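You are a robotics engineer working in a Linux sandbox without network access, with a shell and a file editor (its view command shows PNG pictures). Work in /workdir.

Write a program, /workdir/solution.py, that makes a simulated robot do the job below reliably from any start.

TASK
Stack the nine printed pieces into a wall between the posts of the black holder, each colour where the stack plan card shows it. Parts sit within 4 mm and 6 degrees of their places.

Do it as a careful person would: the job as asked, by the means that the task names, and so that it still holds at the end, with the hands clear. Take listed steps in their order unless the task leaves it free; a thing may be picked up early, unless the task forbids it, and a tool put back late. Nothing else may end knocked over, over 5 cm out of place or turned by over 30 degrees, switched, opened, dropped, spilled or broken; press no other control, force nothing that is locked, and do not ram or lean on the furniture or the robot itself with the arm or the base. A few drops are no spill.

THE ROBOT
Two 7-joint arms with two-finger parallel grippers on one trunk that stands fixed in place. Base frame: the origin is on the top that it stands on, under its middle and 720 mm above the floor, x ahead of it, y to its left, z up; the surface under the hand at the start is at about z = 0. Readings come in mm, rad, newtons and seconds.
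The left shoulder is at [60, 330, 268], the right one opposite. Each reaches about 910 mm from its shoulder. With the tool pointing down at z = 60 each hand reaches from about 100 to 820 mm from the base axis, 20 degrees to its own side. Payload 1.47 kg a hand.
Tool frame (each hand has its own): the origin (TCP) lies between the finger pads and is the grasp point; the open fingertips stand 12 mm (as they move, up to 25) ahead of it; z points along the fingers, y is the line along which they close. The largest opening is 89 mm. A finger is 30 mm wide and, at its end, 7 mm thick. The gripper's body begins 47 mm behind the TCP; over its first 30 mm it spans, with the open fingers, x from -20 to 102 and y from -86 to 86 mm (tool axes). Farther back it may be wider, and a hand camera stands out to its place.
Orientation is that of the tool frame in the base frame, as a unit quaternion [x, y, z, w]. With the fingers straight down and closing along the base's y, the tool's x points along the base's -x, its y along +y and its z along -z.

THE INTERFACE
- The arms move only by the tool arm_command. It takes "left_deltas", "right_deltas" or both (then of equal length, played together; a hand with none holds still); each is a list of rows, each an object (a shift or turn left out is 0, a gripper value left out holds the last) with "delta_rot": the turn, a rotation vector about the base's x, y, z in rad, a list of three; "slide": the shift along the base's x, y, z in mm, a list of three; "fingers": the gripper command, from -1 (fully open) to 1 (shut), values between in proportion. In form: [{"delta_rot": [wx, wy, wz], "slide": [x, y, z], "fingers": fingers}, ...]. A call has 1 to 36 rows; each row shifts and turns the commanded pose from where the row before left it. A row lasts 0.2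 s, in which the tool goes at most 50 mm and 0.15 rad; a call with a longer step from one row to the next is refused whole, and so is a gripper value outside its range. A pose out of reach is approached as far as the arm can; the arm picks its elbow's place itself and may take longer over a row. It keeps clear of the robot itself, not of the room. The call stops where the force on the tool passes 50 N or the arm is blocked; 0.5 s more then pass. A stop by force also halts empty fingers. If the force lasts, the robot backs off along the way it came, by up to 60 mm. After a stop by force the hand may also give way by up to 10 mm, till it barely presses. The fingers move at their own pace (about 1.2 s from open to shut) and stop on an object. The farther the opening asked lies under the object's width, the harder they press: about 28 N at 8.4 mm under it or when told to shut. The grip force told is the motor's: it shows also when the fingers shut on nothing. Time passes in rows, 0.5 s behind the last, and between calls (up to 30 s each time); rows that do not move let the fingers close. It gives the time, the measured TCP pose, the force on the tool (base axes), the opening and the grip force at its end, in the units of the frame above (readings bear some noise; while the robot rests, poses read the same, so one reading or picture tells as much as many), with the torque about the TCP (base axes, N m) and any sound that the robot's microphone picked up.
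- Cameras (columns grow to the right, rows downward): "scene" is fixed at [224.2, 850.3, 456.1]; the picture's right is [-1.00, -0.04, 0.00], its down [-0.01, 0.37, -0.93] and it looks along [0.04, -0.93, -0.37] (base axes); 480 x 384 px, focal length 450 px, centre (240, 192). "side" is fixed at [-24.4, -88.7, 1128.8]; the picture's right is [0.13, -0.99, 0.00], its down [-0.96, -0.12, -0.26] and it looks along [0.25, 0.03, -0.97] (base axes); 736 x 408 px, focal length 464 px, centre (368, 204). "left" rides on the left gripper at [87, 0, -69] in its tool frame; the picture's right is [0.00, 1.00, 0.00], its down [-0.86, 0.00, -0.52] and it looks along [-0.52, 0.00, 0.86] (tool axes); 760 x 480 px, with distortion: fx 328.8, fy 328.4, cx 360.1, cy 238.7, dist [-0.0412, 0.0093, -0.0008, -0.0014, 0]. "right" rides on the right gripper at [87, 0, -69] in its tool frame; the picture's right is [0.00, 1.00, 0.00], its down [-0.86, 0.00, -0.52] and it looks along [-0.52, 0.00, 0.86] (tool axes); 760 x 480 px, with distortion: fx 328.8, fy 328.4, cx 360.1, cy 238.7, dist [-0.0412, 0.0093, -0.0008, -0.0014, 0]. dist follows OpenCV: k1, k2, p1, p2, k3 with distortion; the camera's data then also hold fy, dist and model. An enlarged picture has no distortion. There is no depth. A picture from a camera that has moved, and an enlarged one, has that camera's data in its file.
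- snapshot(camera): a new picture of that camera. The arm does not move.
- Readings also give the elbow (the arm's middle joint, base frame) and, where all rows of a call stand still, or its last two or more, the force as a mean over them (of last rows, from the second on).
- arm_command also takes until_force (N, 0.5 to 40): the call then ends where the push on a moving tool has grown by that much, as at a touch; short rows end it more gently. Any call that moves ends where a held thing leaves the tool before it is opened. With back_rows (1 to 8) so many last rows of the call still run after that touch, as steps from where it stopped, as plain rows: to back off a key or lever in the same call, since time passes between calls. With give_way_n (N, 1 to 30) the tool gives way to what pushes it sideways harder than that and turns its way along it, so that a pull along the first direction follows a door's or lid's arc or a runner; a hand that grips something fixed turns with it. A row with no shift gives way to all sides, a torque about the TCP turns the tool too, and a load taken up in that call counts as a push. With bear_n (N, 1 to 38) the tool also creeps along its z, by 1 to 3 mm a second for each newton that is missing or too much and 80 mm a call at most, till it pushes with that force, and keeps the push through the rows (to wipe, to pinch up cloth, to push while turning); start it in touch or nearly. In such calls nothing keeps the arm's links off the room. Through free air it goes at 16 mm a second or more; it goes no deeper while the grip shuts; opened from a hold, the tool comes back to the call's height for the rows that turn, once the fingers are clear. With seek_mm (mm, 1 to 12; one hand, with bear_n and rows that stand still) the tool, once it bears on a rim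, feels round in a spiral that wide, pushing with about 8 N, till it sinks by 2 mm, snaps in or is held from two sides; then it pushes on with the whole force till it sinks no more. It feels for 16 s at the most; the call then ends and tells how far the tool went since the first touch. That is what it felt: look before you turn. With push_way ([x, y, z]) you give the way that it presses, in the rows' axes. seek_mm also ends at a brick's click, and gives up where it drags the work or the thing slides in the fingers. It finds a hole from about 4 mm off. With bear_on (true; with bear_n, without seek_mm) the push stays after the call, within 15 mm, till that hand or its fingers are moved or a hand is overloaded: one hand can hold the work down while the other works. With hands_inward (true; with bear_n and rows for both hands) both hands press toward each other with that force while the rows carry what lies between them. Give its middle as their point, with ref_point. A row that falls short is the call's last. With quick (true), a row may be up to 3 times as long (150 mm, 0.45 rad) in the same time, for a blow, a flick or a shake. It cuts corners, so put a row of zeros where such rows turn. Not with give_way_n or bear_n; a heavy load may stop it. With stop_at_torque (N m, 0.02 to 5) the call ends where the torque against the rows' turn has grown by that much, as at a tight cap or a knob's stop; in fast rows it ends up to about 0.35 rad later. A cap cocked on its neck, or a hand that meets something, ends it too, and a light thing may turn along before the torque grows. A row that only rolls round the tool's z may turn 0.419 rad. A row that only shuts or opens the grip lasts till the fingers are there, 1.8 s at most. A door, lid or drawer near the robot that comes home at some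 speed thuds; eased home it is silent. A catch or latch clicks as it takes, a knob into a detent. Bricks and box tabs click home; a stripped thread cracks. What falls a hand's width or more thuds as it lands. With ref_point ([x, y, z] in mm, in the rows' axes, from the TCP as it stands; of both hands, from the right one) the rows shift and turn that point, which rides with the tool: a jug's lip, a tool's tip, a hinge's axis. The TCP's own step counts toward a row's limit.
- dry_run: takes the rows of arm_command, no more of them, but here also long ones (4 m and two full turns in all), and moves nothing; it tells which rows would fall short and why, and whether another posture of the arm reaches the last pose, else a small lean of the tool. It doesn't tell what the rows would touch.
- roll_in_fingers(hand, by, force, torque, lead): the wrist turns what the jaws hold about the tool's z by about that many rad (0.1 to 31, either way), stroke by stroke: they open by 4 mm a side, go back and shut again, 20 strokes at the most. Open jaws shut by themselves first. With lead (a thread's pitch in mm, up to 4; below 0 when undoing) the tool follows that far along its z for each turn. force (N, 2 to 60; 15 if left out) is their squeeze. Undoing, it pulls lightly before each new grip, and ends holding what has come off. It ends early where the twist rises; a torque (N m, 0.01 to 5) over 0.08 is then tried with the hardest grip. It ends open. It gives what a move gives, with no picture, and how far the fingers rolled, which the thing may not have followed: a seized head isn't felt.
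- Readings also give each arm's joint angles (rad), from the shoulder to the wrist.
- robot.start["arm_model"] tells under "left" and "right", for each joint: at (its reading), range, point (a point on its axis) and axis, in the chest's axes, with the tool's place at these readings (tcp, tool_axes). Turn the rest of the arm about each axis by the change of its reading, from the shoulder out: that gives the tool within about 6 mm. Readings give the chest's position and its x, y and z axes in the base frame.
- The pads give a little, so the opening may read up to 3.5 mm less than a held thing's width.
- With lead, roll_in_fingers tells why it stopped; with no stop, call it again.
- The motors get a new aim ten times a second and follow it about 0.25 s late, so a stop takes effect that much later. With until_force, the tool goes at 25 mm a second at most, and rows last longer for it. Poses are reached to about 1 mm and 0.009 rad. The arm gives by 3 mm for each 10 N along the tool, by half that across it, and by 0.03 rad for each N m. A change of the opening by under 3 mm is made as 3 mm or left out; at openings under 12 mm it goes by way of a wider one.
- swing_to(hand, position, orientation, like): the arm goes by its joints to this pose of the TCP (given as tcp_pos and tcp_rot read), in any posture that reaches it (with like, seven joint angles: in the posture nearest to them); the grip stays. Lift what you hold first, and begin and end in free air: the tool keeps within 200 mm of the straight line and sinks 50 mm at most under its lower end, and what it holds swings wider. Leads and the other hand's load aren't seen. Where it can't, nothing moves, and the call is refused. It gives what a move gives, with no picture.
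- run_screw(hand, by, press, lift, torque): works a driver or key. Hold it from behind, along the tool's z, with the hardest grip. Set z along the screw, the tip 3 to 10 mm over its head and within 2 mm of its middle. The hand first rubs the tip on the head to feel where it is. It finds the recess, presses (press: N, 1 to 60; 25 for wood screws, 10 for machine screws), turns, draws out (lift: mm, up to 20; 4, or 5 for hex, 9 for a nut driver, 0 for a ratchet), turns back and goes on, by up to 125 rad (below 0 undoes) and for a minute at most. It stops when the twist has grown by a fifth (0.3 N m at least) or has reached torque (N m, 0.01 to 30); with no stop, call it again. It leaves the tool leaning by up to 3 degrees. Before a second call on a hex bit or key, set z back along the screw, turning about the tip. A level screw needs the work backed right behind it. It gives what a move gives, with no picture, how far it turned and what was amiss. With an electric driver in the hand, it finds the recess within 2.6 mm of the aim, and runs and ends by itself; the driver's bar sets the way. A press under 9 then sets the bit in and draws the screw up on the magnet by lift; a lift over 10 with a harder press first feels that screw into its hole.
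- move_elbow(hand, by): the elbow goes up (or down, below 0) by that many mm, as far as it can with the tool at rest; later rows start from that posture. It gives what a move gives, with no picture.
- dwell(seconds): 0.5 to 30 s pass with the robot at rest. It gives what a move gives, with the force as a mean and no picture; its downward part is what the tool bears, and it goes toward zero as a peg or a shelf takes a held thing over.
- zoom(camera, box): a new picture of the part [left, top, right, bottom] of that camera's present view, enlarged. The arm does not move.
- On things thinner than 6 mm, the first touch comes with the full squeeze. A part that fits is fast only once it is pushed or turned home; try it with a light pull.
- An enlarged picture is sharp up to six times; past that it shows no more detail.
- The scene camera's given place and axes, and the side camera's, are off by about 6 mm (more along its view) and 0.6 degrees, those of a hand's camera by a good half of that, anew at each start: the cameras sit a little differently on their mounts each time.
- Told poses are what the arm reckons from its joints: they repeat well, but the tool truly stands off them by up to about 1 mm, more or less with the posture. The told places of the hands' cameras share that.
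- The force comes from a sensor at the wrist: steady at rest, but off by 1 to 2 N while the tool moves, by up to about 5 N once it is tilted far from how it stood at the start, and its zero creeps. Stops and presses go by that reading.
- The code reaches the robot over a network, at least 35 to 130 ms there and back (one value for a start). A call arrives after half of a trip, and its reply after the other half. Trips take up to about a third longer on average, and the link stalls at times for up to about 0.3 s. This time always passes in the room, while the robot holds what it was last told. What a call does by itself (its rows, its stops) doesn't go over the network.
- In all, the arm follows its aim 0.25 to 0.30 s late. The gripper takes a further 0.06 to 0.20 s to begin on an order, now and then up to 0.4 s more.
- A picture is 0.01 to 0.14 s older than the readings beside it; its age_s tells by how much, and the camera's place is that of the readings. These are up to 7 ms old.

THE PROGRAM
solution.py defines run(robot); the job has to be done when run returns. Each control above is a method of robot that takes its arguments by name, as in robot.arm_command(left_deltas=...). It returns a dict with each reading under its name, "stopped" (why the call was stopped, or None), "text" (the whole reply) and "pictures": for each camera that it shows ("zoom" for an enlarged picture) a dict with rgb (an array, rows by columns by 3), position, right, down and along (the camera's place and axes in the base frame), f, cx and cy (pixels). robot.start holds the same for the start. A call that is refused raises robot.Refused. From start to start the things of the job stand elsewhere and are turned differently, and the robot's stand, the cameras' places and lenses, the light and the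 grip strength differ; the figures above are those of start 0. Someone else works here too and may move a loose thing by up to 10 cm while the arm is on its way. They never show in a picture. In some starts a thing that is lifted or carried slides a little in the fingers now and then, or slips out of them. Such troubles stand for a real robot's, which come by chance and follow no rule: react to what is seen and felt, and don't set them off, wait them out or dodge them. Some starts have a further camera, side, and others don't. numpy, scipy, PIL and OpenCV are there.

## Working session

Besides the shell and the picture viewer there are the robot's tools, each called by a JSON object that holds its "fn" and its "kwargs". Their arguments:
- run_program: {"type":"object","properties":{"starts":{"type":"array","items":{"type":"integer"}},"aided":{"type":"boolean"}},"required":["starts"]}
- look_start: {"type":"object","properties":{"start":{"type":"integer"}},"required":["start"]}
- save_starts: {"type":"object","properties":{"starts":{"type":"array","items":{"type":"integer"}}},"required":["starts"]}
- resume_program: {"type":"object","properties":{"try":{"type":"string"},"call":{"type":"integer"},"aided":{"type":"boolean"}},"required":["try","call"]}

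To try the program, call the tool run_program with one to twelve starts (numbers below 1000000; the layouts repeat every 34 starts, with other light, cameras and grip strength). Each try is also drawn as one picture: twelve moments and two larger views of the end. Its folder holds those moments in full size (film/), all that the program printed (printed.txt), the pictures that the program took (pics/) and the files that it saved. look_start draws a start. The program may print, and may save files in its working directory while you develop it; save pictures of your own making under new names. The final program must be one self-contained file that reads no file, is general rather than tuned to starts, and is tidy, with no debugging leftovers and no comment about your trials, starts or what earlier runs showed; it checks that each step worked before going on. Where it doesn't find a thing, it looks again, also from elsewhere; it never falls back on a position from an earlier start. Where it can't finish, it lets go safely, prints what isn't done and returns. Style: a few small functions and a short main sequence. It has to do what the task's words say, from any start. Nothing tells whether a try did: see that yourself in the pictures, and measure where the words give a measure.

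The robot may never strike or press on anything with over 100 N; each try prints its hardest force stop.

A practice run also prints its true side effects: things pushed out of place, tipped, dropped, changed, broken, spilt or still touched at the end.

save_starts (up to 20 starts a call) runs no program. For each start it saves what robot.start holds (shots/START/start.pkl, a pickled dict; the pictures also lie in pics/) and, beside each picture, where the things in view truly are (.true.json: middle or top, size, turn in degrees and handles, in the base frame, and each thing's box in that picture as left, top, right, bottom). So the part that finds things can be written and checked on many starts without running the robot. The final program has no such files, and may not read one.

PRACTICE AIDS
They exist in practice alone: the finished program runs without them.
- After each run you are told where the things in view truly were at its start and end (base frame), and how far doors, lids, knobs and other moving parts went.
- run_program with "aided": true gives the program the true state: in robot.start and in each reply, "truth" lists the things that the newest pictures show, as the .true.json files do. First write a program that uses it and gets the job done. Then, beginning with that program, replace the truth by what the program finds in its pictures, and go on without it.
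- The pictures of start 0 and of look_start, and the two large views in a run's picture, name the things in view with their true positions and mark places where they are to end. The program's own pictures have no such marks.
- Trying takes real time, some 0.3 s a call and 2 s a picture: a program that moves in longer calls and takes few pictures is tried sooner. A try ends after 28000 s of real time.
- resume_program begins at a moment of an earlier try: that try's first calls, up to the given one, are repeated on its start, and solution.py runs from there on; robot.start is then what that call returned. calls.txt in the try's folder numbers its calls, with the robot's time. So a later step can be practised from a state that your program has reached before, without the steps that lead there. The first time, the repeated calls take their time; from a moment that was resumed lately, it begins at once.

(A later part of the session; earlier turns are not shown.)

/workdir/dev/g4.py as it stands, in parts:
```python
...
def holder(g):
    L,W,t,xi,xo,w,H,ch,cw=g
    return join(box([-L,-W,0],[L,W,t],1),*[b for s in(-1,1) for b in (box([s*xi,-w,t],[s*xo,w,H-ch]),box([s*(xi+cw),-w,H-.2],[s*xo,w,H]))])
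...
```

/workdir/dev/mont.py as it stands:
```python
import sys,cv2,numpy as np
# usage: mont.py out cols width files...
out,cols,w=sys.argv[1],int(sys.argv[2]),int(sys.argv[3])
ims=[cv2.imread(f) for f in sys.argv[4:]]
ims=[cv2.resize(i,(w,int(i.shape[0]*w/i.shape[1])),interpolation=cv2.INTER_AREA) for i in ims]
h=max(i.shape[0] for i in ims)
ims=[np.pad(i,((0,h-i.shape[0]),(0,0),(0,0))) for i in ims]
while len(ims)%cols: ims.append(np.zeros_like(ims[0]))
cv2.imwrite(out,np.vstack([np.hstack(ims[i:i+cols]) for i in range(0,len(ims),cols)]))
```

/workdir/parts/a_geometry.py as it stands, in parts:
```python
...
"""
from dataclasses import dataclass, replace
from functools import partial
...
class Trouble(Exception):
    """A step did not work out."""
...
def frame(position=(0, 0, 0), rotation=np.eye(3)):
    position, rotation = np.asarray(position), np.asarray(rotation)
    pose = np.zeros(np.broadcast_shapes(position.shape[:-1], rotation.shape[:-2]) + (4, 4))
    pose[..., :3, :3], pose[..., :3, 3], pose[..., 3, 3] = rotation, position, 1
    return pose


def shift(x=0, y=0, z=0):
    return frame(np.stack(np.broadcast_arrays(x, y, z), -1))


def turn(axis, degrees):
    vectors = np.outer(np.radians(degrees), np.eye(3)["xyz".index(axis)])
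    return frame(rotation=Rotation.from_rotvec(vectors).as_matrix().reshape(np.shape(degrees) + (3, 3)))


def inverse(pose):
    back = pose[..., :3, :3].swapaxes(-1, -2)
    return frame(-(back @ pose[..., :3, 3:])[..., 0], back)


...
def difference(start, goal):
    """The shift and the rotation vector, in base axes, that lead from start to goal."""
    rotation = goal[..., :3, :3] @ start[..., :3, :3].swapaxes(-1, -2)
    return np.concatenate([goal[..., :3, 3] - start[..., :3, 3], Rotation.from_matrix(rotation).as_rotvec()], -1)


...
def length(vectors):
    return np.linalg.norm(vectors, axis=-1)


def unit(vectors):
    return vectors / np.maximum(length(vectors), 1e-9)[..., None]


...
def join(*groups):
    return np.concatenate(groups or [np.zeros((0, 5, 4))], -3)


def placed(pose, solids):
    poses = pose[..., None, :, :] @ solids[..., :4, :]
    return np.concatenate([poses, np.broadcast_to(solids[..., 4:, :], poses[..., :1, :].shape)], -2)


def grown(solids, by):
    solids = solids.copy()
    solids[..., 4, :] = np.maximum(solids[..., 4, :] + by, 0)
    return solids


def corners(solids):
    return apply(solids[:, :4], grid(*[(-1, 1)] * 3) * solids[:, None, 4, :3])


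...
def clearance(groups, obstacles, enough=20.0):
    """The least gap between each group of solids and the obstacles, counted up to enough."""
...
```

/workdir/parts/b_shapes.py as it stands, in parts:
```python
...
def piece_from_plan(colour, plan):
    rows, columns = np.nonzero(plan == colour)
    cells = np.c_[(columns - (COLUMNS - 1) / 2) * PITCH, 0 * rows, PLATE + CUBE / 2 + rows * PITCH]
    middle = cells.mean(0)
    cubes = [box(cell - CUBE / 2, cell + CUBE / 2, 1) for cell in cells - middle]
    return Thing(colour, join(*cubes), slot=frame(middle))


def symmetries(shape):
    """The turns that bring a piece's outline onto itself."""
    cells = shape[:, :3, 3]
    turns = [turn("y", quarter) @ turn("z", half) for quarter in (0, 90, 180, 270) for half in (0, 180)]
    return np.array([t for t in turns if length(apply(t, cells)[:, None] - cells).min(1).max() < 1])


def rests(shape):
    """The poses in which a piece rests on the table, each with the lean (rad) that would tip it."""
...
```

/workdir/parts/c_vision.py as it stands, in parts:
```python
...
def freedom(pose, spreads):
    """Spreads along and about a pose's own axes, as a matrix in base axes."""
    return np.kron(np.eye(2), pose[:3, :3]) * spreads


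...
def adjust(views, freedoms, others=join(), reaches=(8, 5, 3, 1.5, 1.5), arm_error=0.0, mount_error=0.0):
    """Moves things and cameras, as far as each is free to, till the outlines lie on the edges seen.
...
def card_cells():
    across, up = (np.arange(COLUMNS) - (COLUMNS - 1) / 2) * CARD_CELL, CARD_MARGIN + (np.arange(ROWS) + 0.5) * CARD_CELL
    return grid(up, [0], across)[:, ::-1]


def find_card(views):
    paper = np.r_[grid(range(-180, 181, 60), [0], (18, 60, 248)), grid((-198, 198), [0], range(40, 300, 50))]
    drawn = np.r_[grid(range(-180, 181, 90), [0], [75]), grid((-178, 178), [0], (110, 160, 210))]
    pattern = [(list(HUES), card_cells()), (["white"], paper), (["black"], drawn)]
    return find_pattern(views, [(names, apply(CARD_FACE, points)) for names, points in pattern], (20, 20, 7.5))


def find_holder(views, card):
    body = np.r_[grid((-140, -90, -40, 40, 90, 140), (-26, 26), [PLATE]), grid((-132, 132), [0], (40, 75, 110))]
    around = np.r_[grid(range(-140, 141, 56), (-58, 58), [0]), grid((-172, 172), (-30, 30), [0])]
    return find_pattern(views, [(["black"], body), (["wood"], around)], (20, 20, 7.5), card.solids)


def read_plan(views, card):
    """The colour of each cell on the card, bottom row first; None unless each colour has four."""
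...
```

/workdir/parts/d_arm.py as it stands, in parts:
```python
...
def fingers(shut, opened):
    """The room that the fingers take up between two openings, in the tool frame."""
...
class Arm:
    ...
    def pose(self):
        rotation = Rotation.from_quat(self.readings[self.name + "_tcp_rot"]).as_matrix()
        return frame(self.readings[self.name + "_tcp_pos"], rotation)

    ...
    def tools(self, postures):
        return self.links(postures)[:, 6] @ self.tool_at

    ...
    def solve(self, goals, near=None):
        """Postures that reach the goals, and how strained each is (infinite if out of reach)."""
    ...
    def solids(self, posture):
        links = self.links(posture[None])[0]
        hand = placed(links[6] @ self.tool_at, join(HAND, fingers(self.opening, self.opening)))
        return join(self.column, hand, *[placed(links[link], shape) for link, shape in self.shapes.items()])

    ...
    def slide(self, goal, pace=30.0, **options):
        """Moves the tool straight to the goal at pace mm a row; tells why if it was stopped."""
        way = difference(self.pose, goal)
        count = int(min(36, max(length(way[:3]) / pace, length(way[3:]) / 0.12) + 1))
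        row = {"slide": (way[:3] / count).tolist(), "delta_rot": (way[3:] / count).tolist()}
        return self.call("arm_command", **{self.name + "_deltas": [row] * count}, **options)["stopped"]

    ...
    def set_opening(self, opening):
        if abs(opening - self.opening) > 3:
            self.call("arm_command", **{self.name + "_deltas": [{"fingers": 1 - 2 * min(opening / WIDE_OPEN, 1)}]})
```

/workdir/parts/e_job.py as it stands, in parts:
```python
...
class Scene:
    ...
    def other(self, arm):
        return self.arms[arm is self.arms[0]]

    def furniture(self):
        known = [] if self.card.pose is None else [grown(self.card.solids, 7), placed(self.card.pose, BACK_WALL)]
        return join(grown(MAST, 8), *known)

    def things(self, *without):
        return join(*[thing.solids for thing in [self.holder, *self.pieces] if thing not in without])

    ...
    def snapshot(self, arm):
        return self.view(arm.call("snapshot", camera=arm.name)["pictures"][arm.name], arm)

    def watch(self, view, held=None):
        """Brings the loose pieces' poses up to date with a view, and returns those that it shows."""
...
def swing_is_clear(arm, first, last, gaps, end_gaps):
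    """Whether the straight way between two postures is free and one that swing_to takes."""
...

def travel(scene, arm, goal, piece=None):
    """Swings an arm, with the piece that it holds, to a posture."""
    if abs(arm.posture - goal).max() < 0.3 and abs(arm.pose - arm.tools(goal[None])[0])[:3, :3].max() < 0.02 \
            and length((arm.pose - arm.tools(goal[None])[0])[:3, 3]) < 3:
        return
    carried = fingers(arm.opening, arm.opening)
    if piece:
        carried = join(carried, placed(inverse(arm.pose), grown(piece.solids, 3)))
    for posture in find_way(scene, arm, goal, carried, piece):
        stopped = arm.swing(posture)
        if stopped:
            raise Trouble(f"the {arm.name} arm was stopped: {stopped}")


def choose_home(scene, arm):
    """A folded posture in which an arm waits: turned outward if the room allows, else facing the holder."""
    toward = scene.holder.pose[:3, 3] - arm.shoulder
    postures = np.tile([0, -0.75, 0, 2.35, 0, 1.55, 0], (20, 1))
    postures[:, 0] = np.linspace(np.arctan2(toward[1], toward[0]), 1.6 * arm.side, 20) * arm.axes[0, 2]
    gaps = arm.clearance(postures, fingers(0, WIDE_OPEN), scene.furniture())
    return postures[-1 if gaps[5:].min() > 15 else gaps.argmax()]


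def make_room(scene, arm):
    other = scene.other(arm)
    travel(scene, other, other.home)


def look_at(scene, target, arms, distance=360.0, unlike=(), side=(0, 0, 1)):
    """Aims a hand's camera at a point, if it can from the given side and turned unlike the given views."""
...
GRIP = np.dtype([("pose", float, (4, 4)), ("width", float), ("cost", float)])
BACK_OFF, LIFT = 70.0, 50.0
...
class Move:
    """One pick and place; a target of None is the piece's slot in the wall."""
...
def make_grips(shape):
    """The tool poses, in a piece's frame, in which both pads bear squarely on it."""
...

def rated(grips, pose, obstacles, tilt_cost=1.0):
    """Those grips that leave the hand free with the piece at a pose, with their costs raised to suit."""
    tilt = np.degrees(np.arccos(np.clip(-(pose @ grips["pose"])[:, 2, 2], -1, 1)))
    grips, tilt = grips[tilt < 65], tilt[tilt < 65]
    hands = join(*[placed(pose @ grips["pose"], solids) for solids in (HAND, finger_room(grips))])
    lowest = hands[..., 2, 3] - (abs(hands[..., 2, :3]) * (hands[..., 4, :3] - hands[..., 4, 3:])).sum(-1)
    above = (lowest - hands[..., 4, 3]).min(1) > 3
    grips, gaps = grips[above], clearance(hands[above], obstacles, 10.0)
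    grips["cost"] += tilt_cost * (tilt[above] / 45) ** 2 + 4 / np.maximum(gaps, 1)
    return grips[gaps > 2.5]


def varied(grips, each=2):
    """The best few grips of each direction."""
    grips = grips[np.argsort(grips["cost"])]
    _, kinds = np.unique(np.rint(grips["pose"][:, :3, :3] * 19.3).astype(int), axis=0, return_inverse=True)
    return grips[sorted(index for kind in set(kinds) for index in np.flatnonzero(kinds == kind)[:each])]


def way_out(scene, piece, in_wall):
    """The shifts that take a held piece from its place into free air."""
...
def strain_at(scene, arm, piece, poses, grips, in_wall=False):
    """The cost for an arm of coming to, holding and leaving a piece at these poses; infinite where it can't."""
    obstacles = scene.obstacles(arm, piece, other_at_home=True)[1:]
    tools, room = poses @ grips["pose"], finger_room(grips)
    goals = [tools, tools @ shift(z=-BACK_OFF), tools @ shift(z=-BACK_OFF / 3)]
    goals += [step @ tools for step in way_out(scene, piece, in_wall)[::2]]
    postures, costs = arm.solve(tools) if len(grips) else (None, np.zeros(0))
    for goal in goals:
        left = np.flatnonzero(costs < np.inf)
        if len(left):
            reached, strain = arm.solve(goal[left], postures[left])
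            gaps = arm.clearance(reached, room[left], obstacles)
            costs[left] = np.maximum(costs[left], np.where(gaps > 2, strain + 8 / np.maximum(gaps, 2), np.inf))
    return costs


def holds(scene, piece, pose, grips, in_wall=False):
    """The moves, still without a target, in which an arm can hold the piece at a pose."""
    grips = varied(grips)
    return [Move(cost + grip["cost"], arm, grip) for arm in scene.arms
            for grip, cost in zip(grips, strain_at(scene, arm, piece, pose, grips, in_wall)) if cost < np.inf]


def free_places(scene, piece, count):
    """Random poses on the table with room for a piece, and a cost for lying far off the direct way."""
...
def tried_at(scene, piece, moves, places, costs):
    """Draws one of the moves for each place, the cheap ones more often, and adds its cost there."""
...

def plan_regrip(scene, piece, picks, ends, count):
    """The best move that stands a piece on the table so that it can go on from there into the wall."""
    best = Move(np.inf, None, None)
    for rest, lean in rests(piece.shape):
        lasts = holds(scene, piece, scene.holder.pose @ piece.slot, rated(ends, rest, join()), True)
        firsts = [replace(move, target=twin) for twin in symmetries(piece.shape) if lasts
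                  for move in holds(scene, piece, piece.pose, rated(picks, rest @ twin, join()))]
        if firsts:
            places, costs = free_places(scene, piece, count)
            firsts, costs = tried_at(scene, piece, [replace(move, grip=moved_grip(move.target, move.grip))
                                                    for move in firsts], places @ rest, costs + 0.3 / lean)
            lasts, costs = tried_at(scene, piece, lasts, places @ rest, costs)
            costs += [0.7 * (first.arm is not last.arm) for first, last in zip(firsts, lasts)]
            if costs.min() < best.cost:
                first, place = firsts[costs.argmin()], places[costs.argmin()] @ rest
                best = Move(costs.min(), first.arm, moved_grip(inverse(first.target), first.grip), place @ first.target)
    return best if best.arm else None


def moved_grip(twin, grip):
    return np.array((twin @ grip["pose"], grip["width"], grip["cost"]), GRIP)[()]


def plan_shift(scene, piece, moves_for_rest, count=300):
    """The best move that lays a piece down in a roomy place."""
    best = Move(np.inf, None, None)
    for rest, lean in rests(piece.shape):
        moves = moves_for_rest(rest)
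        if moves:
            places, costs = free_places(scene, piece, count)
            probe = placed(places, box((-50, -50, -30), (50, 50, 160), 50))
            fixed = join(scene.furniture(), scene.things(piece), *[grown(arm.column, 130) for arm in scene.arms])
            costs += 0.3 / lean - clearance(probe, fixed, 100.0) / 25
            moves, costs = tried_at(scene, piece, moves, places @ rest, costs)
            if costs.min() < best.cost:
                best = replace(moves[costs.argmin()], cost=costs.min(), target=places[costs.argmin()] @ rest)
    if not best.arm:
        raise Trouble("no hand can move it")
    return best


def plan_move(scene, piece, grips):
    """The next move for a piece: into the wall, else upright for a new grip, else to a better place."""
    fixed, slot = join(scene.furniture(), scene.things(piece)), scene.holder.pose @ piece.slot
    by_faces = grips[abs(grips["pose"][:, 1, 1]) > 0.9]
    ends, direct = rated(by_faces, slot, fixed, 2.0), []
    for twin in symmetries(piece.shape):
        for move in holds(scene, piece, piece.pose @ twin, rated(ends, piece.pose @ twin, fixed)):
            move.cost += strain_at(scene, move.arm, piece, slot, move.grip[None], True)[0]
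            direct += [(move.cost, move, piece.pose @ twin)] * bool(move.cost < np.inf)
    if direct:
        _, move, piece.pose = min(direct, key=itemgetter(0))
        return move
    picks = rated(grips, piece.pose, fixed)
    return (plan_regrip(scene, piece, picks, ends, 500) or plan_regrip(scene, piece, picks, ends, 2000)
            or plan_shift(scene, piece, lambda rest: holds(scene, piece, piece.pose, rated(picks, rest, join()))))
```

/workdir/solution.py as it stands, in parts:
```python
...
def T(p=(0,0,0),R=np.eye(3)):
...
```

```bash
cd /workdir; cat >> dev/lib.py <<'E'
_fw=find_way
def find_way(scene,arm,goal,carried,piece):
    try: return _fw(scene,arm,goal,carried,piece)
    except Trouble:
        o=scene.other(arm)
        obs=dict(table=placed(shift(z=CUBE),TABLE),card=grown(scene.card.solids,7),wall=placed(scene.card.pose,BACK_WALL),mast=grown(MAST,8),things=scene.things(piece),other=grown(o.solids(o.posture),10),none=join())
        for q in(arm.posture,goal): print('   ',arm.name,q,arm.tools(q[None])[0,:3,3],{n:int(c) for n,ob in obs.items() if (c:=arm.clearance(q[None],carried,ob)[0])<20})
        raise
E
(python dev/t2.py 0 20 & python dev/t2.py 1 3 > /tmp/b.txt; wait; cat /tmp/b.txt)
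```

```text
    right [ 1.7  0.5 -0.2  2.1 -1.5  0.9  2.5] [254.9 189.4  68.5] {'table': 16}
    right [ 1.1  0.6 -0.   1.6  0.   0.9 -0.7] [330.8 207.2 103.5] {}
    right [ 1.7  0.5 -0.2  2.1 -1.5  0.9  2.5] [254.9 189.4  68.5] {'table': 16}
    right [-1.6 -0.8  0.   2.4  0.   1.6  0. ] [  52.5 -587.1  338.3] {}
    right [ 1.7  0.5 -0.2  2.1 -1.5  0.9  2.5] [254.9 189.4  68.5] {'table': 16}
    right [-1.6 -0.8  0.   2.4  0.   1.6  0. ] [  52.5 -587.1  338.3] {}
0 11/24s 56  te:l45/45L60/30 pu:r30/60L0/0 or:r45/45R60/30 pi:r45/45R45/45 re:r45/45R0/0 wh:r45/45R45/45 ye:r30/60R0/0!!the right arm has no free way gr:!!the right arm has no free way bl:!!the right arm has no free way
    left [ 1.1 -0.2  0.1  2.5 -0.7  1.3  2.4] [296.9 105.9 168.9] {'other': 15}
    left [-0.6  0.5  0.   1.9  0.6  1.3 -2.5] [489.9 480.9  80.3] {}
20 13/23s 65  te:l45/45L45/45 pu:l15/15l45/45L0/0 or:l45/45L0/0 pi:r30/60L45/45 re:r0/0r45/45R0/0 wh:l30/60L45/45 ye:l45/45!!the left arm has no free way gr:l60/52L30/15 bl:l45/60L30/15
    right [ 1.1  0.3  0.   1.9 -0.3  1.7  2.8] [280.9 -37.2 174.9] {}
    right [ 1.8  0.3 -0.   2.1 -0.7  0.9 -1. ] [ 85.6 154.   90.6] {'mast': 15, 'other': 10}
    right [ 1.   0.7  0.2  1.6  0.8  1.  -2.1] [203.8 281.6  85.4] {'table': 19, 'other': 1}
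    right [ 1.6  0.4 -0.2  2.1 -1.6  0.8 -1.7] [282.3 197.9 118.4] {'things': 19}
1 11/23s 57  te:l30/60L60/30 pu:r45/45R0/0 or:l45/45L0/0 pi:r30/60R60/30 re:r45/60R45/0 wh:r45/45R45/45 ye:r30/60!!the right arm has no free way gr:l45/60L45/0 bl:r45/60!!the right arm has no free way
    left [ 1.7  0.4 -0.1  2.1 -0.9  1.  -0.8] [ 159.8 -140.6   96.2] {'table': 19}
    left [ 0.  -0.1 -0.1  2.4  0.5  1.5 -2.6] [314.1 218.8 175. ] {}
    left [ 1.7  0.4 -0.1  2.1 -0.9  1.  -0.8] [ 159.8 -140.6   96.2] {}
    left [-0.3  0.4  0.   1.9  0.4  1.2  0.6] [515.7 398.4  91.5] {}
    left [ 1.7  0.4 -0.1  2.1 -0.9  1.  -0.8] [ 159.8 -140.6   96.2] {}
    left [ 0.3  0.6 -0.2  1.8 -0.9  0.9  2.1] [647.3 392.9  84.9] {}
    left [ 1.7  0.4 -0.1  2.1 -0.9  1.  -0.8] [ 159.8 -140.6   96.2] {}
    left [ 0.1  0.6 -0.1  1.8 -0.7  1.2  2.4] [563.4 466.1  84.9] {}
3 14/31s 52  te:l30/60L60/30 pu:r45/45L0/0 or:l30/60L60/30 pi:r15/15r0/0r0/0r0/0r0/0 re:r0/0r45/45R0/0 wh:r45/45L45/45!!the left arm has no free way ye:l30/60!!the left arm has no free way gr:l45/60!!the left arm has no free way bl:l45/60!!the left arm has no free way
```

```bash
cd /workdir; python - <<'E'
p='parts/e_job.py';s=open(p).read()
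a=s.index('def find_way');b=s.index('def travel')
s=s[:a]+'''def waypoints(scene, arm, ends, count=60):
    """Postures above and around two ends, and between them with the arm drawn in."""
    near = np.tile(ends, (count // 2, 1))
    offsets = scene.random.uniform((-110, -110, 20), (110, 110, 220), (count, 3))
    offsets[:6] = np.outer(np.repeat((60, 130, 220), 2), (0, 0, 1))
    near = arm.solve(frame(offsets) @ arm.tools(near), near)[0]
    between = ends[0] + scene.random.random((count, 7)) * (ends[1] - ends[0]) + scene.random.normal(0, 0.2, (count, 7))
    between[:, 1:6] += scene.random.random((count, 1)) * ((-0.5, 0, 2, 0, 1.6) - between[:, 1:6])
    return np.clip(np.vstack([near, between]), arm.low + 0.1, arm.high - 0.1)


def shortest_route(costs, is_clear):
    """The cheapest row of nodes from the first to the second whose legs all prove clear, or None."""
    checked = set()
    for _ in range(250):
        before, route = dijkstra(costs, indices=0, return_predecessors=True)[1], [1]
        if before[1] < 0:
            break
        while route[0]:
            route.insert(0, before[route[0]])
        for leg in zip(route, route[1:]):
            if leg not in checked and not is_clear(list(leg)):
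                costs[leg] = 0
                costs[leg[0]] *= 1.01
                costs[:, leg[1]] *= 1.01
                break
            checked.add(leg)
        else:
            return route
    return None


def find_way(scene, arm, goal, carried, piece):
    """Postures to swing through to the goal, above all that lies on the table."""
    obstacles = join(placed(shift(z=CUBE), TABLE), scene.obstacles(arm, piece))
    gaps = partial(arm.clearance, carried=carried, obstacles=obstacles)
    ends = np.array([arm.posture, goal])
    for _ in range(3):
        nodes = waypoints(scene, arm, ends)
        nodes = np.vstack([ends, nodes[gaps(nodes) > 15]])
        room = gaps(nodes)
        costs = abs(nodes[:, None] - nodes).max(2) + 0.3 * length(nodes[:, None] - nodes) + 1
        route = shortest_route(costs, lambda leg: swing_is_clear(arm, *nodes[leg], gaps, room[leg]))
        if route:
            return nodes[route[1:]]
    raise Trouble(f"the {arm.name} arm has no free way")


'''+s[b:]
a=s.index('def choose_home');b=s.index('def make_room')
s=s[:a]+'''def choose_home(scene, arm):
    """A folded posture in which an arm waits: turned outward if the room allows, else facing the holder."""
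    toward = scene.holder.pose[:3, 3] - arm.shoulder
    postures = np.linspace((np.arctan2(toward[1], toward[0]), -0.75, 0, 2.35, 0, 1.55, 0),
                           (1.6 * arm.side, -0.4, 0, 2.15, 0, 1.4, 0), 20) * (arm.axes[0, 2], 1, 1, 1, 1, 1, 1)
    gaps = arm.clearance(postures, fingers(0, WIDE_OPEN), scene.furniture())
    return postures[-1 if gaps[5:].min() > 15 else gaps.argmax()]


'''+s[b:]
s=s.replace('''            costs[left] = np.maximum(costs[left], np.where(gaps > 2, strain + 8 / np.maximum(gaps, 2), np.inf))
    return costs
''','''            costs[left] = np.maximum(costs[left], np.where(gaps > 2, strain + 12 / np.maximum(gaps, 2), np.inf))
    return costs + np.maximum(length(tools[:, :2, 3] - arm.shoulder[:2]) - 420, 0) / 150
''')
a=s.index('def plan_regrip')
s=s[:a]+'''def moved_grip(twin, grip):
    return np.array((twin @ grip["pose"], grip["width"], grip["cost"]), GRIP)[()]


def plan_regrip(scene, piece, picks, sequels, count):
    """The best move that sets a piece down so that one of the moves listed for that rest can follow."""
    best = Move(np.inf, None, None)
    for (rest, lean), lasts in zip(rests(piece.shape), sequels):
        firsts = [replace(move, grip=moved_grip(twin, move.grip), target=twin) for twin in symmetries(piece.shape)
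                  if lasts for move in holds(scene, piece, piece.pose, rated(picks, rest @ twin))]
        if firsts:
            places, costs = free_places(scene, piece, count)
            firsts, costs = tried_at(scene, piece, firsts, places @ rest, costs + 0.3 / lean)
            lasts, costs = tried_at(scene, piece, lasts, places @ rest, costs)
            costs += [0.7 * (first.arm is not last.arm) for first, last in zip(firsts, lasts)]
            if costs.min() < best.cost:
                first, place = firsts[costs.argmin()], places[costs.argmin()] @ rest
                best = Move(costs.min(), first.arm, moved_grip(inverse(first.target), first.grip), place @ first.target)
    return best if best.arm else None


def plan_move(scene, piece, grips):
    """The next move for a piece: into the wall, else upright for a new grip, else to where it can be stood up."""
    fixed, slot = join(scene.furniture(), scene.things(piece)), scene.holder.pose @ piece.slot
    by_faces = grips[abs(grips["pose"][:, 1, 1]) > 0.9]
    ends, direct = rated(by_faces, slot, fixed, 2.0), []
    for twin in symmetries(piece.shape):
        for move in holds(scene, piece, piece.pose @ twin, rated(ends, piece.pose @ twin, fixed)):
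            move.cost += strain_at(scene, move.arm, piece, slot, move.grip[None], True)[0]
            direct += [(move.cost, move, piece.pose @ twin)] * bool(move.cost < np.inf)
    if direct:
        _, move, piece.pose = min(direct, key=itemgetter(0))
        return move
    picks, poses = rated(grips, piece.pose, fixed), [rest for rest, _ in rests(piece.shape)]
    into_wall = [holds(scene, piece, slot, rated(ends, rest), True) for rest in poses]
    move = plan_regrip(scene, piece, picks, into_wall, 600) or plan_regrip(scene, piece, picks, into_wall, 2000)
    if not move and any(into_wall):
        raising = np.concatenate([rated(grips, rest) for rest, moves in zip(poses, into_wall) if moves])
        sequels = [[Move(grip["cost"], arm, grip) for grip in varied(rated(raising, rest)) for arm in scene.arms]
                   for rest in poses[:2]]
        move = plan_regrip(scene, piece, picks, sequels, 1500)
    if not move:
        raise Trouble("no hand can move it")
    return move
'''
s=s.replace("def rated(grips, pose, obstacles, tilt_cost=1.0):","def rated(grips, pose, obstacles=join(), tilt_cost=1.0):")
open(p,'w').write(s)
E
(python dev/t2.py 0 3 7 20 9 2 5 & python dev/t2.py 1 4 31 10 13 8 6 > /tmp/b.txt; wait; cat /tmp/b.txt)
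```

```text
0 11/23s 72  te:l30/60L45/45 pu:r45/45L15/15 or:r30/60R60/30 pi:r45/45R45/45 re:r30/60R0/0 wh:r45/45R60/30 ye:r30/60R0/0 gr:l45/60L45/0 bl:l30/60L45/45
3 15/26s 76  te:l45/45L60/30 pu:r45/45L0/0 or:l30/60L60/30 pi:r0/0r30/60R60/30 re:r0/0l45/45L0/0 wh:r30/60L60/30 ye:l45/45L0/0 gr:l45/60L30/15 bl:l45/45L45/45
7 14/26s 72  te:r30/60R60/30 pu:r30/60R0/0 or:r30/60R60/30 pi:r15/15r45/45R45/45 re:r45/45R0/0 wh:r0/0r60/30R30/60 ye:r45/45R0/0 gr:l45/60L30/15 bl:l60/52L30/15
20 15/25s 66  te:l45/45L60/30 pu:l15/15l30/60L0/0 or:l45/45L15/15 pi:l30/60L45/45 re:r0/0l45/45L0/0 wh:l30/60L60/30 ye:l45/45L0/0 gr:l60/52L30/15 bl:l45/60L30/15
9 13/26s 74  te:l30/60L45/45 pu:r30/60L0/0 or:l30/60L60/30 pi:l60/30L45/45 re:l45/60L45/0 wh:r0/0l45/45L60/30 ye:l45/45L0/0 gr:l45/60L30/15 bl:l45/60L30/15
2 16/26s 79  te:l60/30L60/30 pu:r45/45R0/0 or:l0/0l30/60L60/30 pi:r45/45R45/45 re:r30/60R0/0 wh:r45/45R45/45 ye:r0/0r30/60R0/0 gr:l45/60L45/0 bl:l45/60L30/15
5 14/23s 67  te:l30/60L45/45 pu:r30/60R0/0 or:r45/45R0/0 pi:r45/45R45/45 re:r30/60R0/0 wh:r45/45R45/45 ye:r30/60R0/0 gr:l45/60L45/0 bl:l45/60L30/15
1 13/23s 70  te:l45/45L60/30 pu:r45/45R0/0 or:l45/45L0/0 pi:r30/60R60/30 re:r45/60R45/0 wh:r45/45R45/45 ye:r30/60R0/0 gr:l45/60L45/0 bl:l45/45L45/45
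4 15/26s 71  te:l45/45L60/30 pu:l45/45L0/0 or:l45/45L0/0 pi:r60/30L60/30 re:l45/45L0/0 wh:l45/45L30/60 ye:l30/60L0/0 gr:l45/60L15/30 bl:l45/45L45/45
31 12/25s 69  te:l30/60L45/45 pu:r45/45L15/15 or:l0/0l45/45L0/0 pi:l45/45L45/45 re:l45/45L0/0 wh:l45/45L60/30 ye:l45/45L0/0 gr:l60/52L30/15 bl:l45/60L30/15
10 13/23s 73  te:l45/45L60/30 pu:l45/45L15/15 or:l0/0l45/45L60/30 pi:r60/30R60/30 re:r45/45L0/0 wh:l45/45L45/45 ye:l30/60L0/0 gr:l45/60L30/15 bl:l30/60L45/45
13 12/29s 67  te:l30/60L60/30 pu:l45/60L45/0 or:l60/30L15/15 pi:l60/30L45/45 re:r45/45R15/15 wh:l45/45L45/45 ye:l60/30L0/0 gr:l45/60L30/15 bl:l45/60L30/15
8 13/23s 74  te:l30/60L60/30 pu:l45/45L0/0 or:l30/60L60/30 pi:r45/45L60/30 re:r45/45L0/0 wh:l30/60L60/30 ye:l45/45L0/0 gr:l45/60L15/30 bl:l30/60L45/45
6 15/25s 81  te:l30/60L60/30 pu:r30/60L15/15 or:r30/60R60/30 pi:r30/60R60/30 re:l15/15l45/45L0/0 wh:r30/60R60/30 ye:l30/60L0/0 gr:l45/60L30/15 bl:l45/45L45/45
```

```bash
cd /workdir; cat > parts/f_main.py <<'E'


# ---------------------------------------------------------------- looking round

def find_fixtures(scene, pictures):
    """Finds the card and the holder, drawing the hands in and turning them until both are seen."""
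    views = [scene.view(picture) for picture in pictures.values()]
    for inward, angle in ((60, 30), (0, -60), (0, 90), (0, -120), (0, 60)):
        scene.card.pose = find_card(views)
        scene.holder.pose = None if scene.card.pose is None else find_holder(views, scene.card)
        if scene.holder.pose is not None:
            return views
        for arm in scene.arms:
            x, y = inward * unit(arm.shoulder[:2] - arm.pose[:2, 3])
            arm.slide(shift(x, y, inward / 2) @ arm.pose @ turn("z", angle))
            views.append(scene.snapshot(arm))
    raise Trouble("the card and the holder were not both found")


def building_order(plan):
    """The pieces, each after all that lie below it."""
    waiting, order = [piece_from_plan(colour, plan) for colour in COLOURS], []
    while waiting:
        done = np.isin(plan, [piece.colour for piece in order])
        ready = [piece for piece in waiting if (done | (plan == piece.colour))[:-1][plan[1:] == piece.colour].all()]
        if not ready:
            raise Trouble("the plan cannot be stacked from above")
        order.append(min(ready, key=lambda piece: piece.slot[2, 3]))
        waiting.remove(order[-1])
    return order


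def learn_plan(scene, views):
    for _ in range(5):
        plan = read_plan(views, scene.card)
        if plan is not None:
            return building_order(plan)
        face = scene.card.pose @ CARD_FACE @ frame(card_cells().mean(0))
        views = [look_at(scene, face[:3, 3], scene.arms, side=(0, 0, 0.5) - face[:3, 1])]
        pose = find_card(views)
        scene.card.pose = scene.card.pose if pose is None else pose
    raise Trouble("the card could not be read")


def calibrate(scene, arm):
    """Finds how a hand's camera truly sits, from differently turned views of the holder."""
    views, seen = [], {scene.holder}
    for _ in range(3):
        views.append(look_at(scene, scene.holder.pose[:3, 3], [arm], unlike=views))
        seen.update(scene.watch(views[-1]))
    things = [thing for thing in [scene.holder, *scene.pieces] if thing in seen and thing.pose is not None]
    arm.mount = adjust(views, dict.fromkeys(things, ON_TABLE), scene.furniture(), (12, 9, 6, 4, 3, 2, 1.5, 1.5),
                       ARM_ERROR, MOUNT_ERROR)


def search(scene):
    """Looks round the table until every piece is found."""
    places = [(-260, 0), (260, 0), (0, -100), (-380, -120), (380, -120), (0, 80), (-330, 130), (330, 130)]
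    for x, y in places * 2:
        if all(piece.pose is not None for piece in scene.pieces):
            return
        with suppress(Trouble):
            scene.watch(look_at(scene, (scene.holder.pose @ shift(x, y))[:3, 3], scene.arms))
    raise Trouble("not found: " + ", ".join(piece.colour for piece in scene.pieces if piece.pose is None))


def survey(scene, pictures):
    views = find_fixtures(scene, pictures)
    for arm in scene.arms:
        arm.home = choose_home(scene, arm)
    scene.pieces = learn_plan(scene, views)
    for arm in scene.arms:
        calibrate(scene, arm)
    search(scene)
    feet = corners(join(scene.things(), scene.card.solids)).reshape(-1, 3)[:, :2]
    scene.area = Delaunay(np.vstack([feet, *[arm.shoulder[:2] for arm in scene.arms]]))


# ---------------------------------------------------------------- handling

def is_near(first, second, distance, degrees):
    gap = difference(first, second)
    return length(gap[:3]) < distance and length(gap[3:]) < np.radians(degrees)


def come_near(scene, arm, tool, first, piece=None):
    """Travels to a first pose, in a posture from which the tool pose is reached."""
    posture, strain = arm.solve(first[None], arm.solve(tool[None])[0])
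    if np.isinf(strain[0]):
        raise Trouble("out of reach")
    travel(scene, arm, posture[0], piece)


def let_go(arm, width):
    arm.set_opening(width + PLAY)
    arm.slide(arm.pose @ shift(z=-BACK_OFF), 15)


def pick(scene, piece, move):
    """Grips a piece and lifts it; returns its pose in the tool frame."""
    arm, grip, planned = move.arm, move.grip, piece.pose
    make_room(scene, arm)
    arm.set_opening(grip["width"] + PLAY)
    come_near(scene, arm, planned @ grip["pose"], planned @ grip["pose"] @ shift(z=-BACK_OFF))
    if piece not in scene.watch(scene.snapshot(arm)) or not is_near(planned, piece.pose, 8, 8):
        raise Trouble("it is not where it was")
    tool = piece.pose @ grip["pose"]
    arm.slide(tool @ shift(z=10 - BACK_OFF))
    blocked = arm.slide(tool, 4, until_force=5)
    if not blocked:
        arm.set_opening(0)
    if blocked or abs(arm.opening + 1.5 - grip["width"]) > 3:
        let_go(arm, grip["width"])
        raise Trouble("the grip missed")
    hold = inverse(arm.pose) @ piece.pose
    arm.slide(shift(z=LIFT) @ arm.pose, 15)
    piece.pose = arm.pose @ hold
    return hold


def check_hold(scene, arm, piece, hold, wall=()):
    """Fits the held piece, and any parts of the wall, to a new picture. Returns the piece's pose in
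    the tool frame, and what turns true poses into those that the arm reckons."""
    view = scene.snapshot(arm)
    piece.pose = arm.pose @ hold
    freedoms = {thing: FIXED if thing is scene.holder else freedom(thing.pose, IN_WALL) for thing in wall}
    freedoms[piece] = freedom(arm.pose, IN_FINGERS)
    adjust([view], freedoms, arm_error=np.multiply(ARM_ERROR, bool(wall)), reaches=(4, 3, 2, 1.5, 1.5))
    reckoned = view.told @ inverse(view.pose)
    return inverse(arm.pose) @ reckoned @ piece.pose, reckoned


def set_on_table(scene, piece, move, hold):
    arm, tool = move.arm, move.target @ inverse(hold)
    come_near(scene, arm, tool, shift(z=LIFT) @ tool, piece)
    check_hold(scene, arm, piece, hold)
    arm.slide(shift(z=6) @ tool, 15)
    arm.slide(shift(z=-1) @ tool, 1.2, until_force=3)
    let_go(arm, move.grip["width"])
    piece.pose = move.target
    scene.watch(scene.snapshot(arm))


def best_seat(scene, piece):
    """The pose near a piece's slot that keeps it clearest of its neighbours, let down till it rests."""
    wall = join(*[thing.solids for thing in scene.wall()])
    offsets, heights = np.arange(-2, 2.01, 0.1), np.arange(3, -5, -0.2)
    seats = scene.holder.pose @ piece.slot @ shift(offsets)
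    way = join(*[placed(shift(z=height), piece.shape) for height in (5, 30)])
    seat = seats[np.argmax(clearance(placed(seats, way), wall, 0.9) - 0.05 * abs(offsets))]
    seats = seat @ shift(z=heights)
    return seats[np.argmax(clearance(placed(seats, piece.shape), grown(wall, -0.0)) < 0)]


def set_in_wall(scene, piece, move, hold):
    arm, steps = move.arm, way_out(scene, piece, True)
    tool = scene.holder.pose @ piece.slot @ inverse(hold)
    come_near(scene, arm, tool, steps[-1] @ tool, piece)
    seen, reckoned = check_hold(scene, arm, piece, hold, scene.wall())
    seat = best_seat(scene, piece)
    tool = reckoned @ seat @ inverse(hold)
    arm.slide(steps[1] @ tool)
    arm.slide(steps[0] @ tool)
    check_hold(scene, arm, piece, hold, scene.wall())
    arm.slide(shift(z=6) @ tool, 3, until_force=4)
    arm.slide(shift(z=-1) @ tool, 1.2, until_force=3)
    check_hold(scene, arm, piece, hold, scene.wall())
    let_go(arm, CUBE)
    piece.pose, piece.seated = seat, True
    scene.snapshot(arm)


def stack(scene, piece):
    grips = make_grips(piece.shape)
    for _ in range(6):
        try:
            search(scene)
            move = plan_move(scene, piece, grips)
            hold = pick(scene, piece, move)
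            (set_in_wall if move.target is None else set_on_table)(scene, piece, move, hold)
        except Trouble as trouble:
            print(f"{piece.colour} piece: {trouble}")
        if piece.seated:
            return
    raise Trouble(f"the {piece.colour} piece could not be stacked")


def run(robot):
    scene = Scene(robot)
    try:
        survey(scene, robot.start["pictures"])
        for piece in scene.pieces:
            stack(scene, piece)
    except Trouble as trouble:
        print("Not done:", trouble)
    for arm in scene.arms:
        travel(scene, arm, arm.home)
E
python - <<'E'
p='parts/a_geometry.py';s=open(p).read()
s=s.replace("from dataclasses","from contextlib import suppress\nfrom dataclasses");open(p,'w').write(s)
p='parts/e_job.py';s=open(p).read()
s=s.replace('''    def things(self''','''    def wall(self):
        return [self.holder] + [piece for piece in self.pieces if piece.seated]

    def things(self''');open(p,'w').write(s)
E
cat > dev/debug.py <<'E'


# ================================================================ DEV ONLY
import pickle as _pk, time as _tm, traceback as _tb, sys as _sys, copy as _cp
np.set_printoptions(precision=2,suppress=True,linewidth=200)
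_LOG=[];_S={};_T0=_tm.time();_F=open('trace.txt','w')
def _p(*a): print(*a,file=_F,flush=True)
def _d(a,b):
    g=difference(a,b);return np.r_[g[:3],np.degrees(g[3:])]
def _where(): return '/'.join(f.name for f in _tb.extract_stack() if f.name in globals() and not f.name.startswith('_') and f.name not in('run','stack'))
_call=Arm.call
def _c(self,control,**a):
    r=_call(self,control,**a);n=self.name
    if control in('snapshot','zoom'):
        sc=_S['scene'];pic=dict(list(r['pictures'].values())[0]);pic['rgb']=cv2.imencode('.png',pic['rgb'])[1]
        _LOG.append(dict(where=_where(),arm=n,pic=pic,truth=r.get('truth'),mount=self.mount,wood=np.median(self.woods,0),card=sc.card.pose,holder=sc.holder.pose,piece=_S.get('piece'),
            readings={k:v for k,v in self.readings.items() if k.startswith(('left_','right_'))},pieces={p.colour:(p.pose,p.seated) for p in sc.pieces},hold=_S.get('hold')))
        _p('  #%d pic %d %s %s'%(_S.get('n',0)+1,len(_LOG)-1,control,_where()))
    else: _p('  #%d %s %s t=%.0f/%.0f w=%.1f F=%s %s'%(_S.get('n',0)+1,n,control,r['time_s'],_tm.time()-_T0,self.opening,np.array(r[n+'_wrist_force']),r['stopped'] or ''),r.get('sound') or r.get('sounds') or '')
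    _S['n']=_S.get('n',0)+1
    return r
Arm.call=_c
_slide=Arm.slide
def _s(self,goal,*a,**k):
    d=_d(self.pose,goal);r=_slide(self,goal,*a,**k);_p('      slide',d[:3],'err',_d(goal,self.pose));return r
Arm.slide=_s
_init=Scene.__init__
def _i(self,robot): _init(self,robot);_S['scene']=self
Scene.__init__=_i
def _wrap(name,before=None,after=None):
    f=globals()[name]
    def _g(*a,**k):
        if before: before(*a,**k)
        r=f(*a,**k)
        if after: after(r,*a,**k)
        return r
    globals()[name]=_g
_tilt=lambda T:round(np.degrees(np.arccos(-T[2,2]*.999999)))
_wrap('plan_move',lambda sc,p,*a:_S.update(piece=p.colour),lambda m,sc,p,*a:_p('PLAN',p.colour,m.arm.name,'cost %.1f'%m.cost,'at',p.pose[:3,3],'tilt',_tilt(p.pose@m.grip['pose']),'w',m.grip['width'],'->',*(('wall',_tilt(m.grip['pose'])) if m.target is None else (m.target[:3,3],_tilt(m.target@m.grip['pose'])))))
_wrap('calibrate',None,lambda r,sc,arm:_p('MOUNT',arm.name,_d(np.eye(4),arm.mount),'holder',_d(np.eye(4),sc.holder.pose)))
_wrap('check_hold',lambda sc,arm,p,h,*a:_S.update(hold=h),lambda r,sc,arm,p,h,*a:(_S.update(hold=None),_p('      hold change',_d(h,r[0]),'reckon',_d(arm.pose,r[1]@arm.pose))))
_wrap('best_seat',None,lambda r,sc,p:_p('      seat',_d(p.slot,inverse(sc.holder.pose)@r)))
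_run=run
def run(robot):
    try: _run(robot)
    except Exception: _tb.print_exc(file=_sys.stdout)
    finally:
        _pk.dump(_LOG,open('log.pkl','wb'));print('real %.0f s, cpu %.0f s, %d pictures'%(_tm.time()-_T0,_tm.process_time(),len(_LOG)))
E
cat > build.sh <<'E'
#!/bin/bash
# build.sh [dev]
cd /workdir; cat parts/[a-z]_*.py > solution.py; [ "$1" = dev ] && cat dev/debug.py >> solution.py; python -m py_compile solution.py; wc -l solution.py
E
chmod +x build.sh; ./build.sh dev
```

```text
1185 solution.py
```

{"fn": "run_program", "kwargs": {"starts": [0], "aided": true}}

```text
start 0: the program ran to its end; ended at 113 s after 38 calls; force stops 0; side effects: none; picture: runs/007_start0/film.png
truly, at the start (base frame, mm): teal straight piece middle [460.0, 143.0, 14.0], turned -71.0 degrees; purple t-shaped piece middle [166.0, -403.0, 14.0], turned 24.0 degrees; orange l-shaped piece middle [328.0, 180.0, 14.0], turned 111.0 degrees; pink l-shaped piece middle [330.0, -452.0, 14.0], turned -109.0 degrees; red zigzag piece middle [174.0, -249.0, 14.0], turned -126.0 degrees; green zigzag piece middle [404.0, 315.0, 14.0], turned 5.0 degrees; blue t-shaped piece middle [238.0, 303.0, 14.0], turned 177.0 degrees; white l-shaped piece middle [349.0, -296.0, 14.0], turned 94.0 degrees; yellow square piece middle [173.0, 156.0, 14.0], turned 16.0 degrees; stack plan card middle [525.0, -181.0, 133.0], turned -88.0 degrees
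truly, at the end (base frame, mm): teal straight piece middle [83.0, 190.0, 56.0], turned 112.0 degrees; purple t-shaped piece middle [166.0, -403.0, 14.0], turned 24.0 degrees; orange l-shaped piece middle [328.0, 180.0, 14.0], turned 111.0 degrees; pink l-shaped piece middle [330.0, -452.0, 14.0], turned -109.0 degrees; red zigzag piece middle [174.0, -249.0, 14.0], turned -126.0 degrees; green zigzag piece middle [404.0, 315.0, 14.0], turned 5.0 degrees; blue t-shaped piece middle [238.0, 303.0, 14.0], turned 177.0 degrees; white l-shaped piece middle [349.0, -296.0, 14.0], turned 94.0 degrees; yellow square piece middle [173.0, 156.0, 14.0], turned 16.0 degrees
teal piece: the left arm has no free way
teal piece: the left arm has no free way
teal piece: the left arm has no free way
teal piece: the left arm has no free way
teal piece: the left arm has no free way
Not done: the teal piece could not be stacked
real 131 s, cpu 48 s, 10 pictures
```

```bash
cd /workdir; cat runs/007_start0/trace.txt; ls runs/007_start0/pics; python dev/mont.py dev/m.png 3 640 $(ls runs/007_start0/pics/*.png | tail -9)
```

```text
  #1 right swing_to t=7/7 w=88.8 F=[ 0.  -0.1  0.3]  
  #2 left swing_to t=9/9 w=88.8 F=[-0.2 -0.3 -0.2]  
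  #3 pic 0 snapshot survey/calibrate/look_at
  #4 left swing_to t=16/15 w=88.8 F=[ 0.1 -0.1  0.2]  
  #5 pic 1 snapshot survey/calibrate/look_at
  #6 left swing_to t=18/20 w=88.8 F=[ 0.4  0.1 -0.1]  
  #7 pic 2 snapshot survey/calibrate/look_at
MOUNT left [ 1.32  1.26 -2.98  0.12  0.03 -0.35] holder [281.69 -50.38   0.     0.04  -0.03 -89.6 ]
  #8 left swing_to t=24/26 w=88.8 F=[-0.1 -0.1  0.3]  
  #9 left swing_to t=26/28 w=88.8 F=[ 0.1 -0.1  0.1]  
  #10 right swing_to t=28/29 w=88.8 F=[ 0.   0.3 -0.4]  
  #11 right swing_to t=30/31 w=88.8 F=[-0.4 -0.6 -0.5]  
  #12 pic 3 snapshot survey/calibrate/look_at
  #13 right swing_to t=37/37 w=88.8 F=[ 0.4 -0.3  0.5]  
  #14 pic 4 snapshot survey/calibrate/look_at
  #15 right swing_to t=40/41 w=88.8 F=[0.6 0.  0. ]  
  #16 pic 5 snapshot survey/calibrate/look_at
MOUNT right [-4.04 -1.05 -2.57  0.06  0.2  -0.  ] holder [282.21 -49.75   0.01   0.06  -0.04 -89.97]
  #17 right swing_to t=43/46 w=88.8 F=[ 0.2 -0.4 -0.4]  
  #18 pic 6 snapshot survey/search/look_at
PLAN teal left cost 23.7 at [460.89 143.98  13.49] tilt 60 w 27.0 -> [ 82.08 190.14  55.36] 30
  #19 right swing_to t=48/52 w=88.8 F=[ 0.  -0.2 -0.2]  
  #20 right swing_to t=51/54 w=88.8 F=[ 0.  -0.1  0. ]  
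  #21 left arm_command t=53/55 w=43.2 F=[-0.1 -0.1  0.1]  
  #22 left swing_to t=55/56 w=43.2 F=[-0.1  0.  -0.1]  
  #23 left swing_to t=59/59 w=43.2 F=[ 0.   0.2 -0.9]  
  #24 pic 7 snapshot pick
  #25 left arm_command t=60/62 w=43.2 F=[ 0.1  0.1 -0.6]  
      slide [ 1.46 -9.22 -4.76] err [ 0.04  0.12  0.16  0.06  0.09 -0.3 ]
  #26 left arm_command t=64/65 w=43.2 F=[ 0.1  0.3 -0.8]  
      slide [ 17.   -49.21 -30.15] err [ 0.9   0.21 -0.55 -0.05 -0.2   0.06]
  #27 left arm_command t=66/67 w=27.2 F=[-0.1  0.3 -0.6]  
  #28 left arm_command t=67/68 w=27.2 F=[ 0.   0.1 -1.3]  
      slide [ 0.  0. 50.] err [-0.8 -0.1  0.7  0.   0.   0. ]
  #29 left swing_to t=70/71 w=27.2 F=[ 0.  -0.2 -0.7]  
  #30 left swing_to t=72/73 w=27.2 F=[-0.4  0.  -0.2]  
  #31 pic 8 snapshot set_on_table/check_hold
      hold change [ 0.84  0.32  0.91 -0.06 -1.73  0.07] reckon [-0. -0. -0. -0.  0. -0.]
  #32 left arm_command t=73/76 w=27.2 F=[-0.2  0.1 -0.2]  
      slide [  0.07  -0.56 -44.06] err [-0.17 -0.24  0.36 -0.24  0.03 -0.22]
  #33 left arm_command t=75/77 w=27.2 F=[-0.1  0.   0.6] stopped in row 4 (left hand): the force on the tool changed by as much as was asked; the commanded pose now lies on the row's line, as far along as the tool got 
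      slide [ 0.17  0.24 -7.36] err [-0.27 -0.74  5.46 -0.21 -0.12 -0.26]
  #34 left arm_command t=76/78 w=43.2 F=[-0.2  0.   0.3]  
  #35 left arm_command t=78/79 w=43.2 F=[-0.2  0.1  0.1]  
      slide [ 13.13 -32.14  60.78] err [0.47 0.74 0.12 0.   0.   0.  ]
  #36 pic 9 snapshot set_on_table
PLAN teal left cost 11.7 at [ 81.06 190.27  55.37] tilt 60 w 27.0 -> wall 30
PLAN teal left cost 11.7 at [ 81.06 190.27  55.37] tilt 60 w 27.0 -> wall 30
PLAN teal left cost 11.7 at [ 81.06 190.27  55.37] tilt 60 w 27.0 -> wall 30
PLAN teal left cost 11.7 at [ 81.06 190.27  55.37] tilt 60 w 27.0 -> wall 30
PLAN teal left cost 11.7 at [ 81.06 190.27  55.37] tilt 60 w 27.0 -> wall 30
  #37 left swing_to t=110/128 w=43.2 F=[-0.1  0.   0. ]  
  #38 left swing_to t=113/131 w=43.2 F=[-0.1 -0.2  0. ]  
000_left.json
000_left.png
000_right.json
000_right.png
000_scene.json
000_scene.png
000_side.json
000_side.png
004_left.json
004_left.png
007_left.json
007_left.png
009_left.json
009_left.png
016_right.json
016_right.png
019_right.json
019_right.png
021_right.json
021_right.png
024_right.json
024_right.png
032_left.json
032_left.png
041_left.json
041_left.png
047_left.json
047_left.png
```

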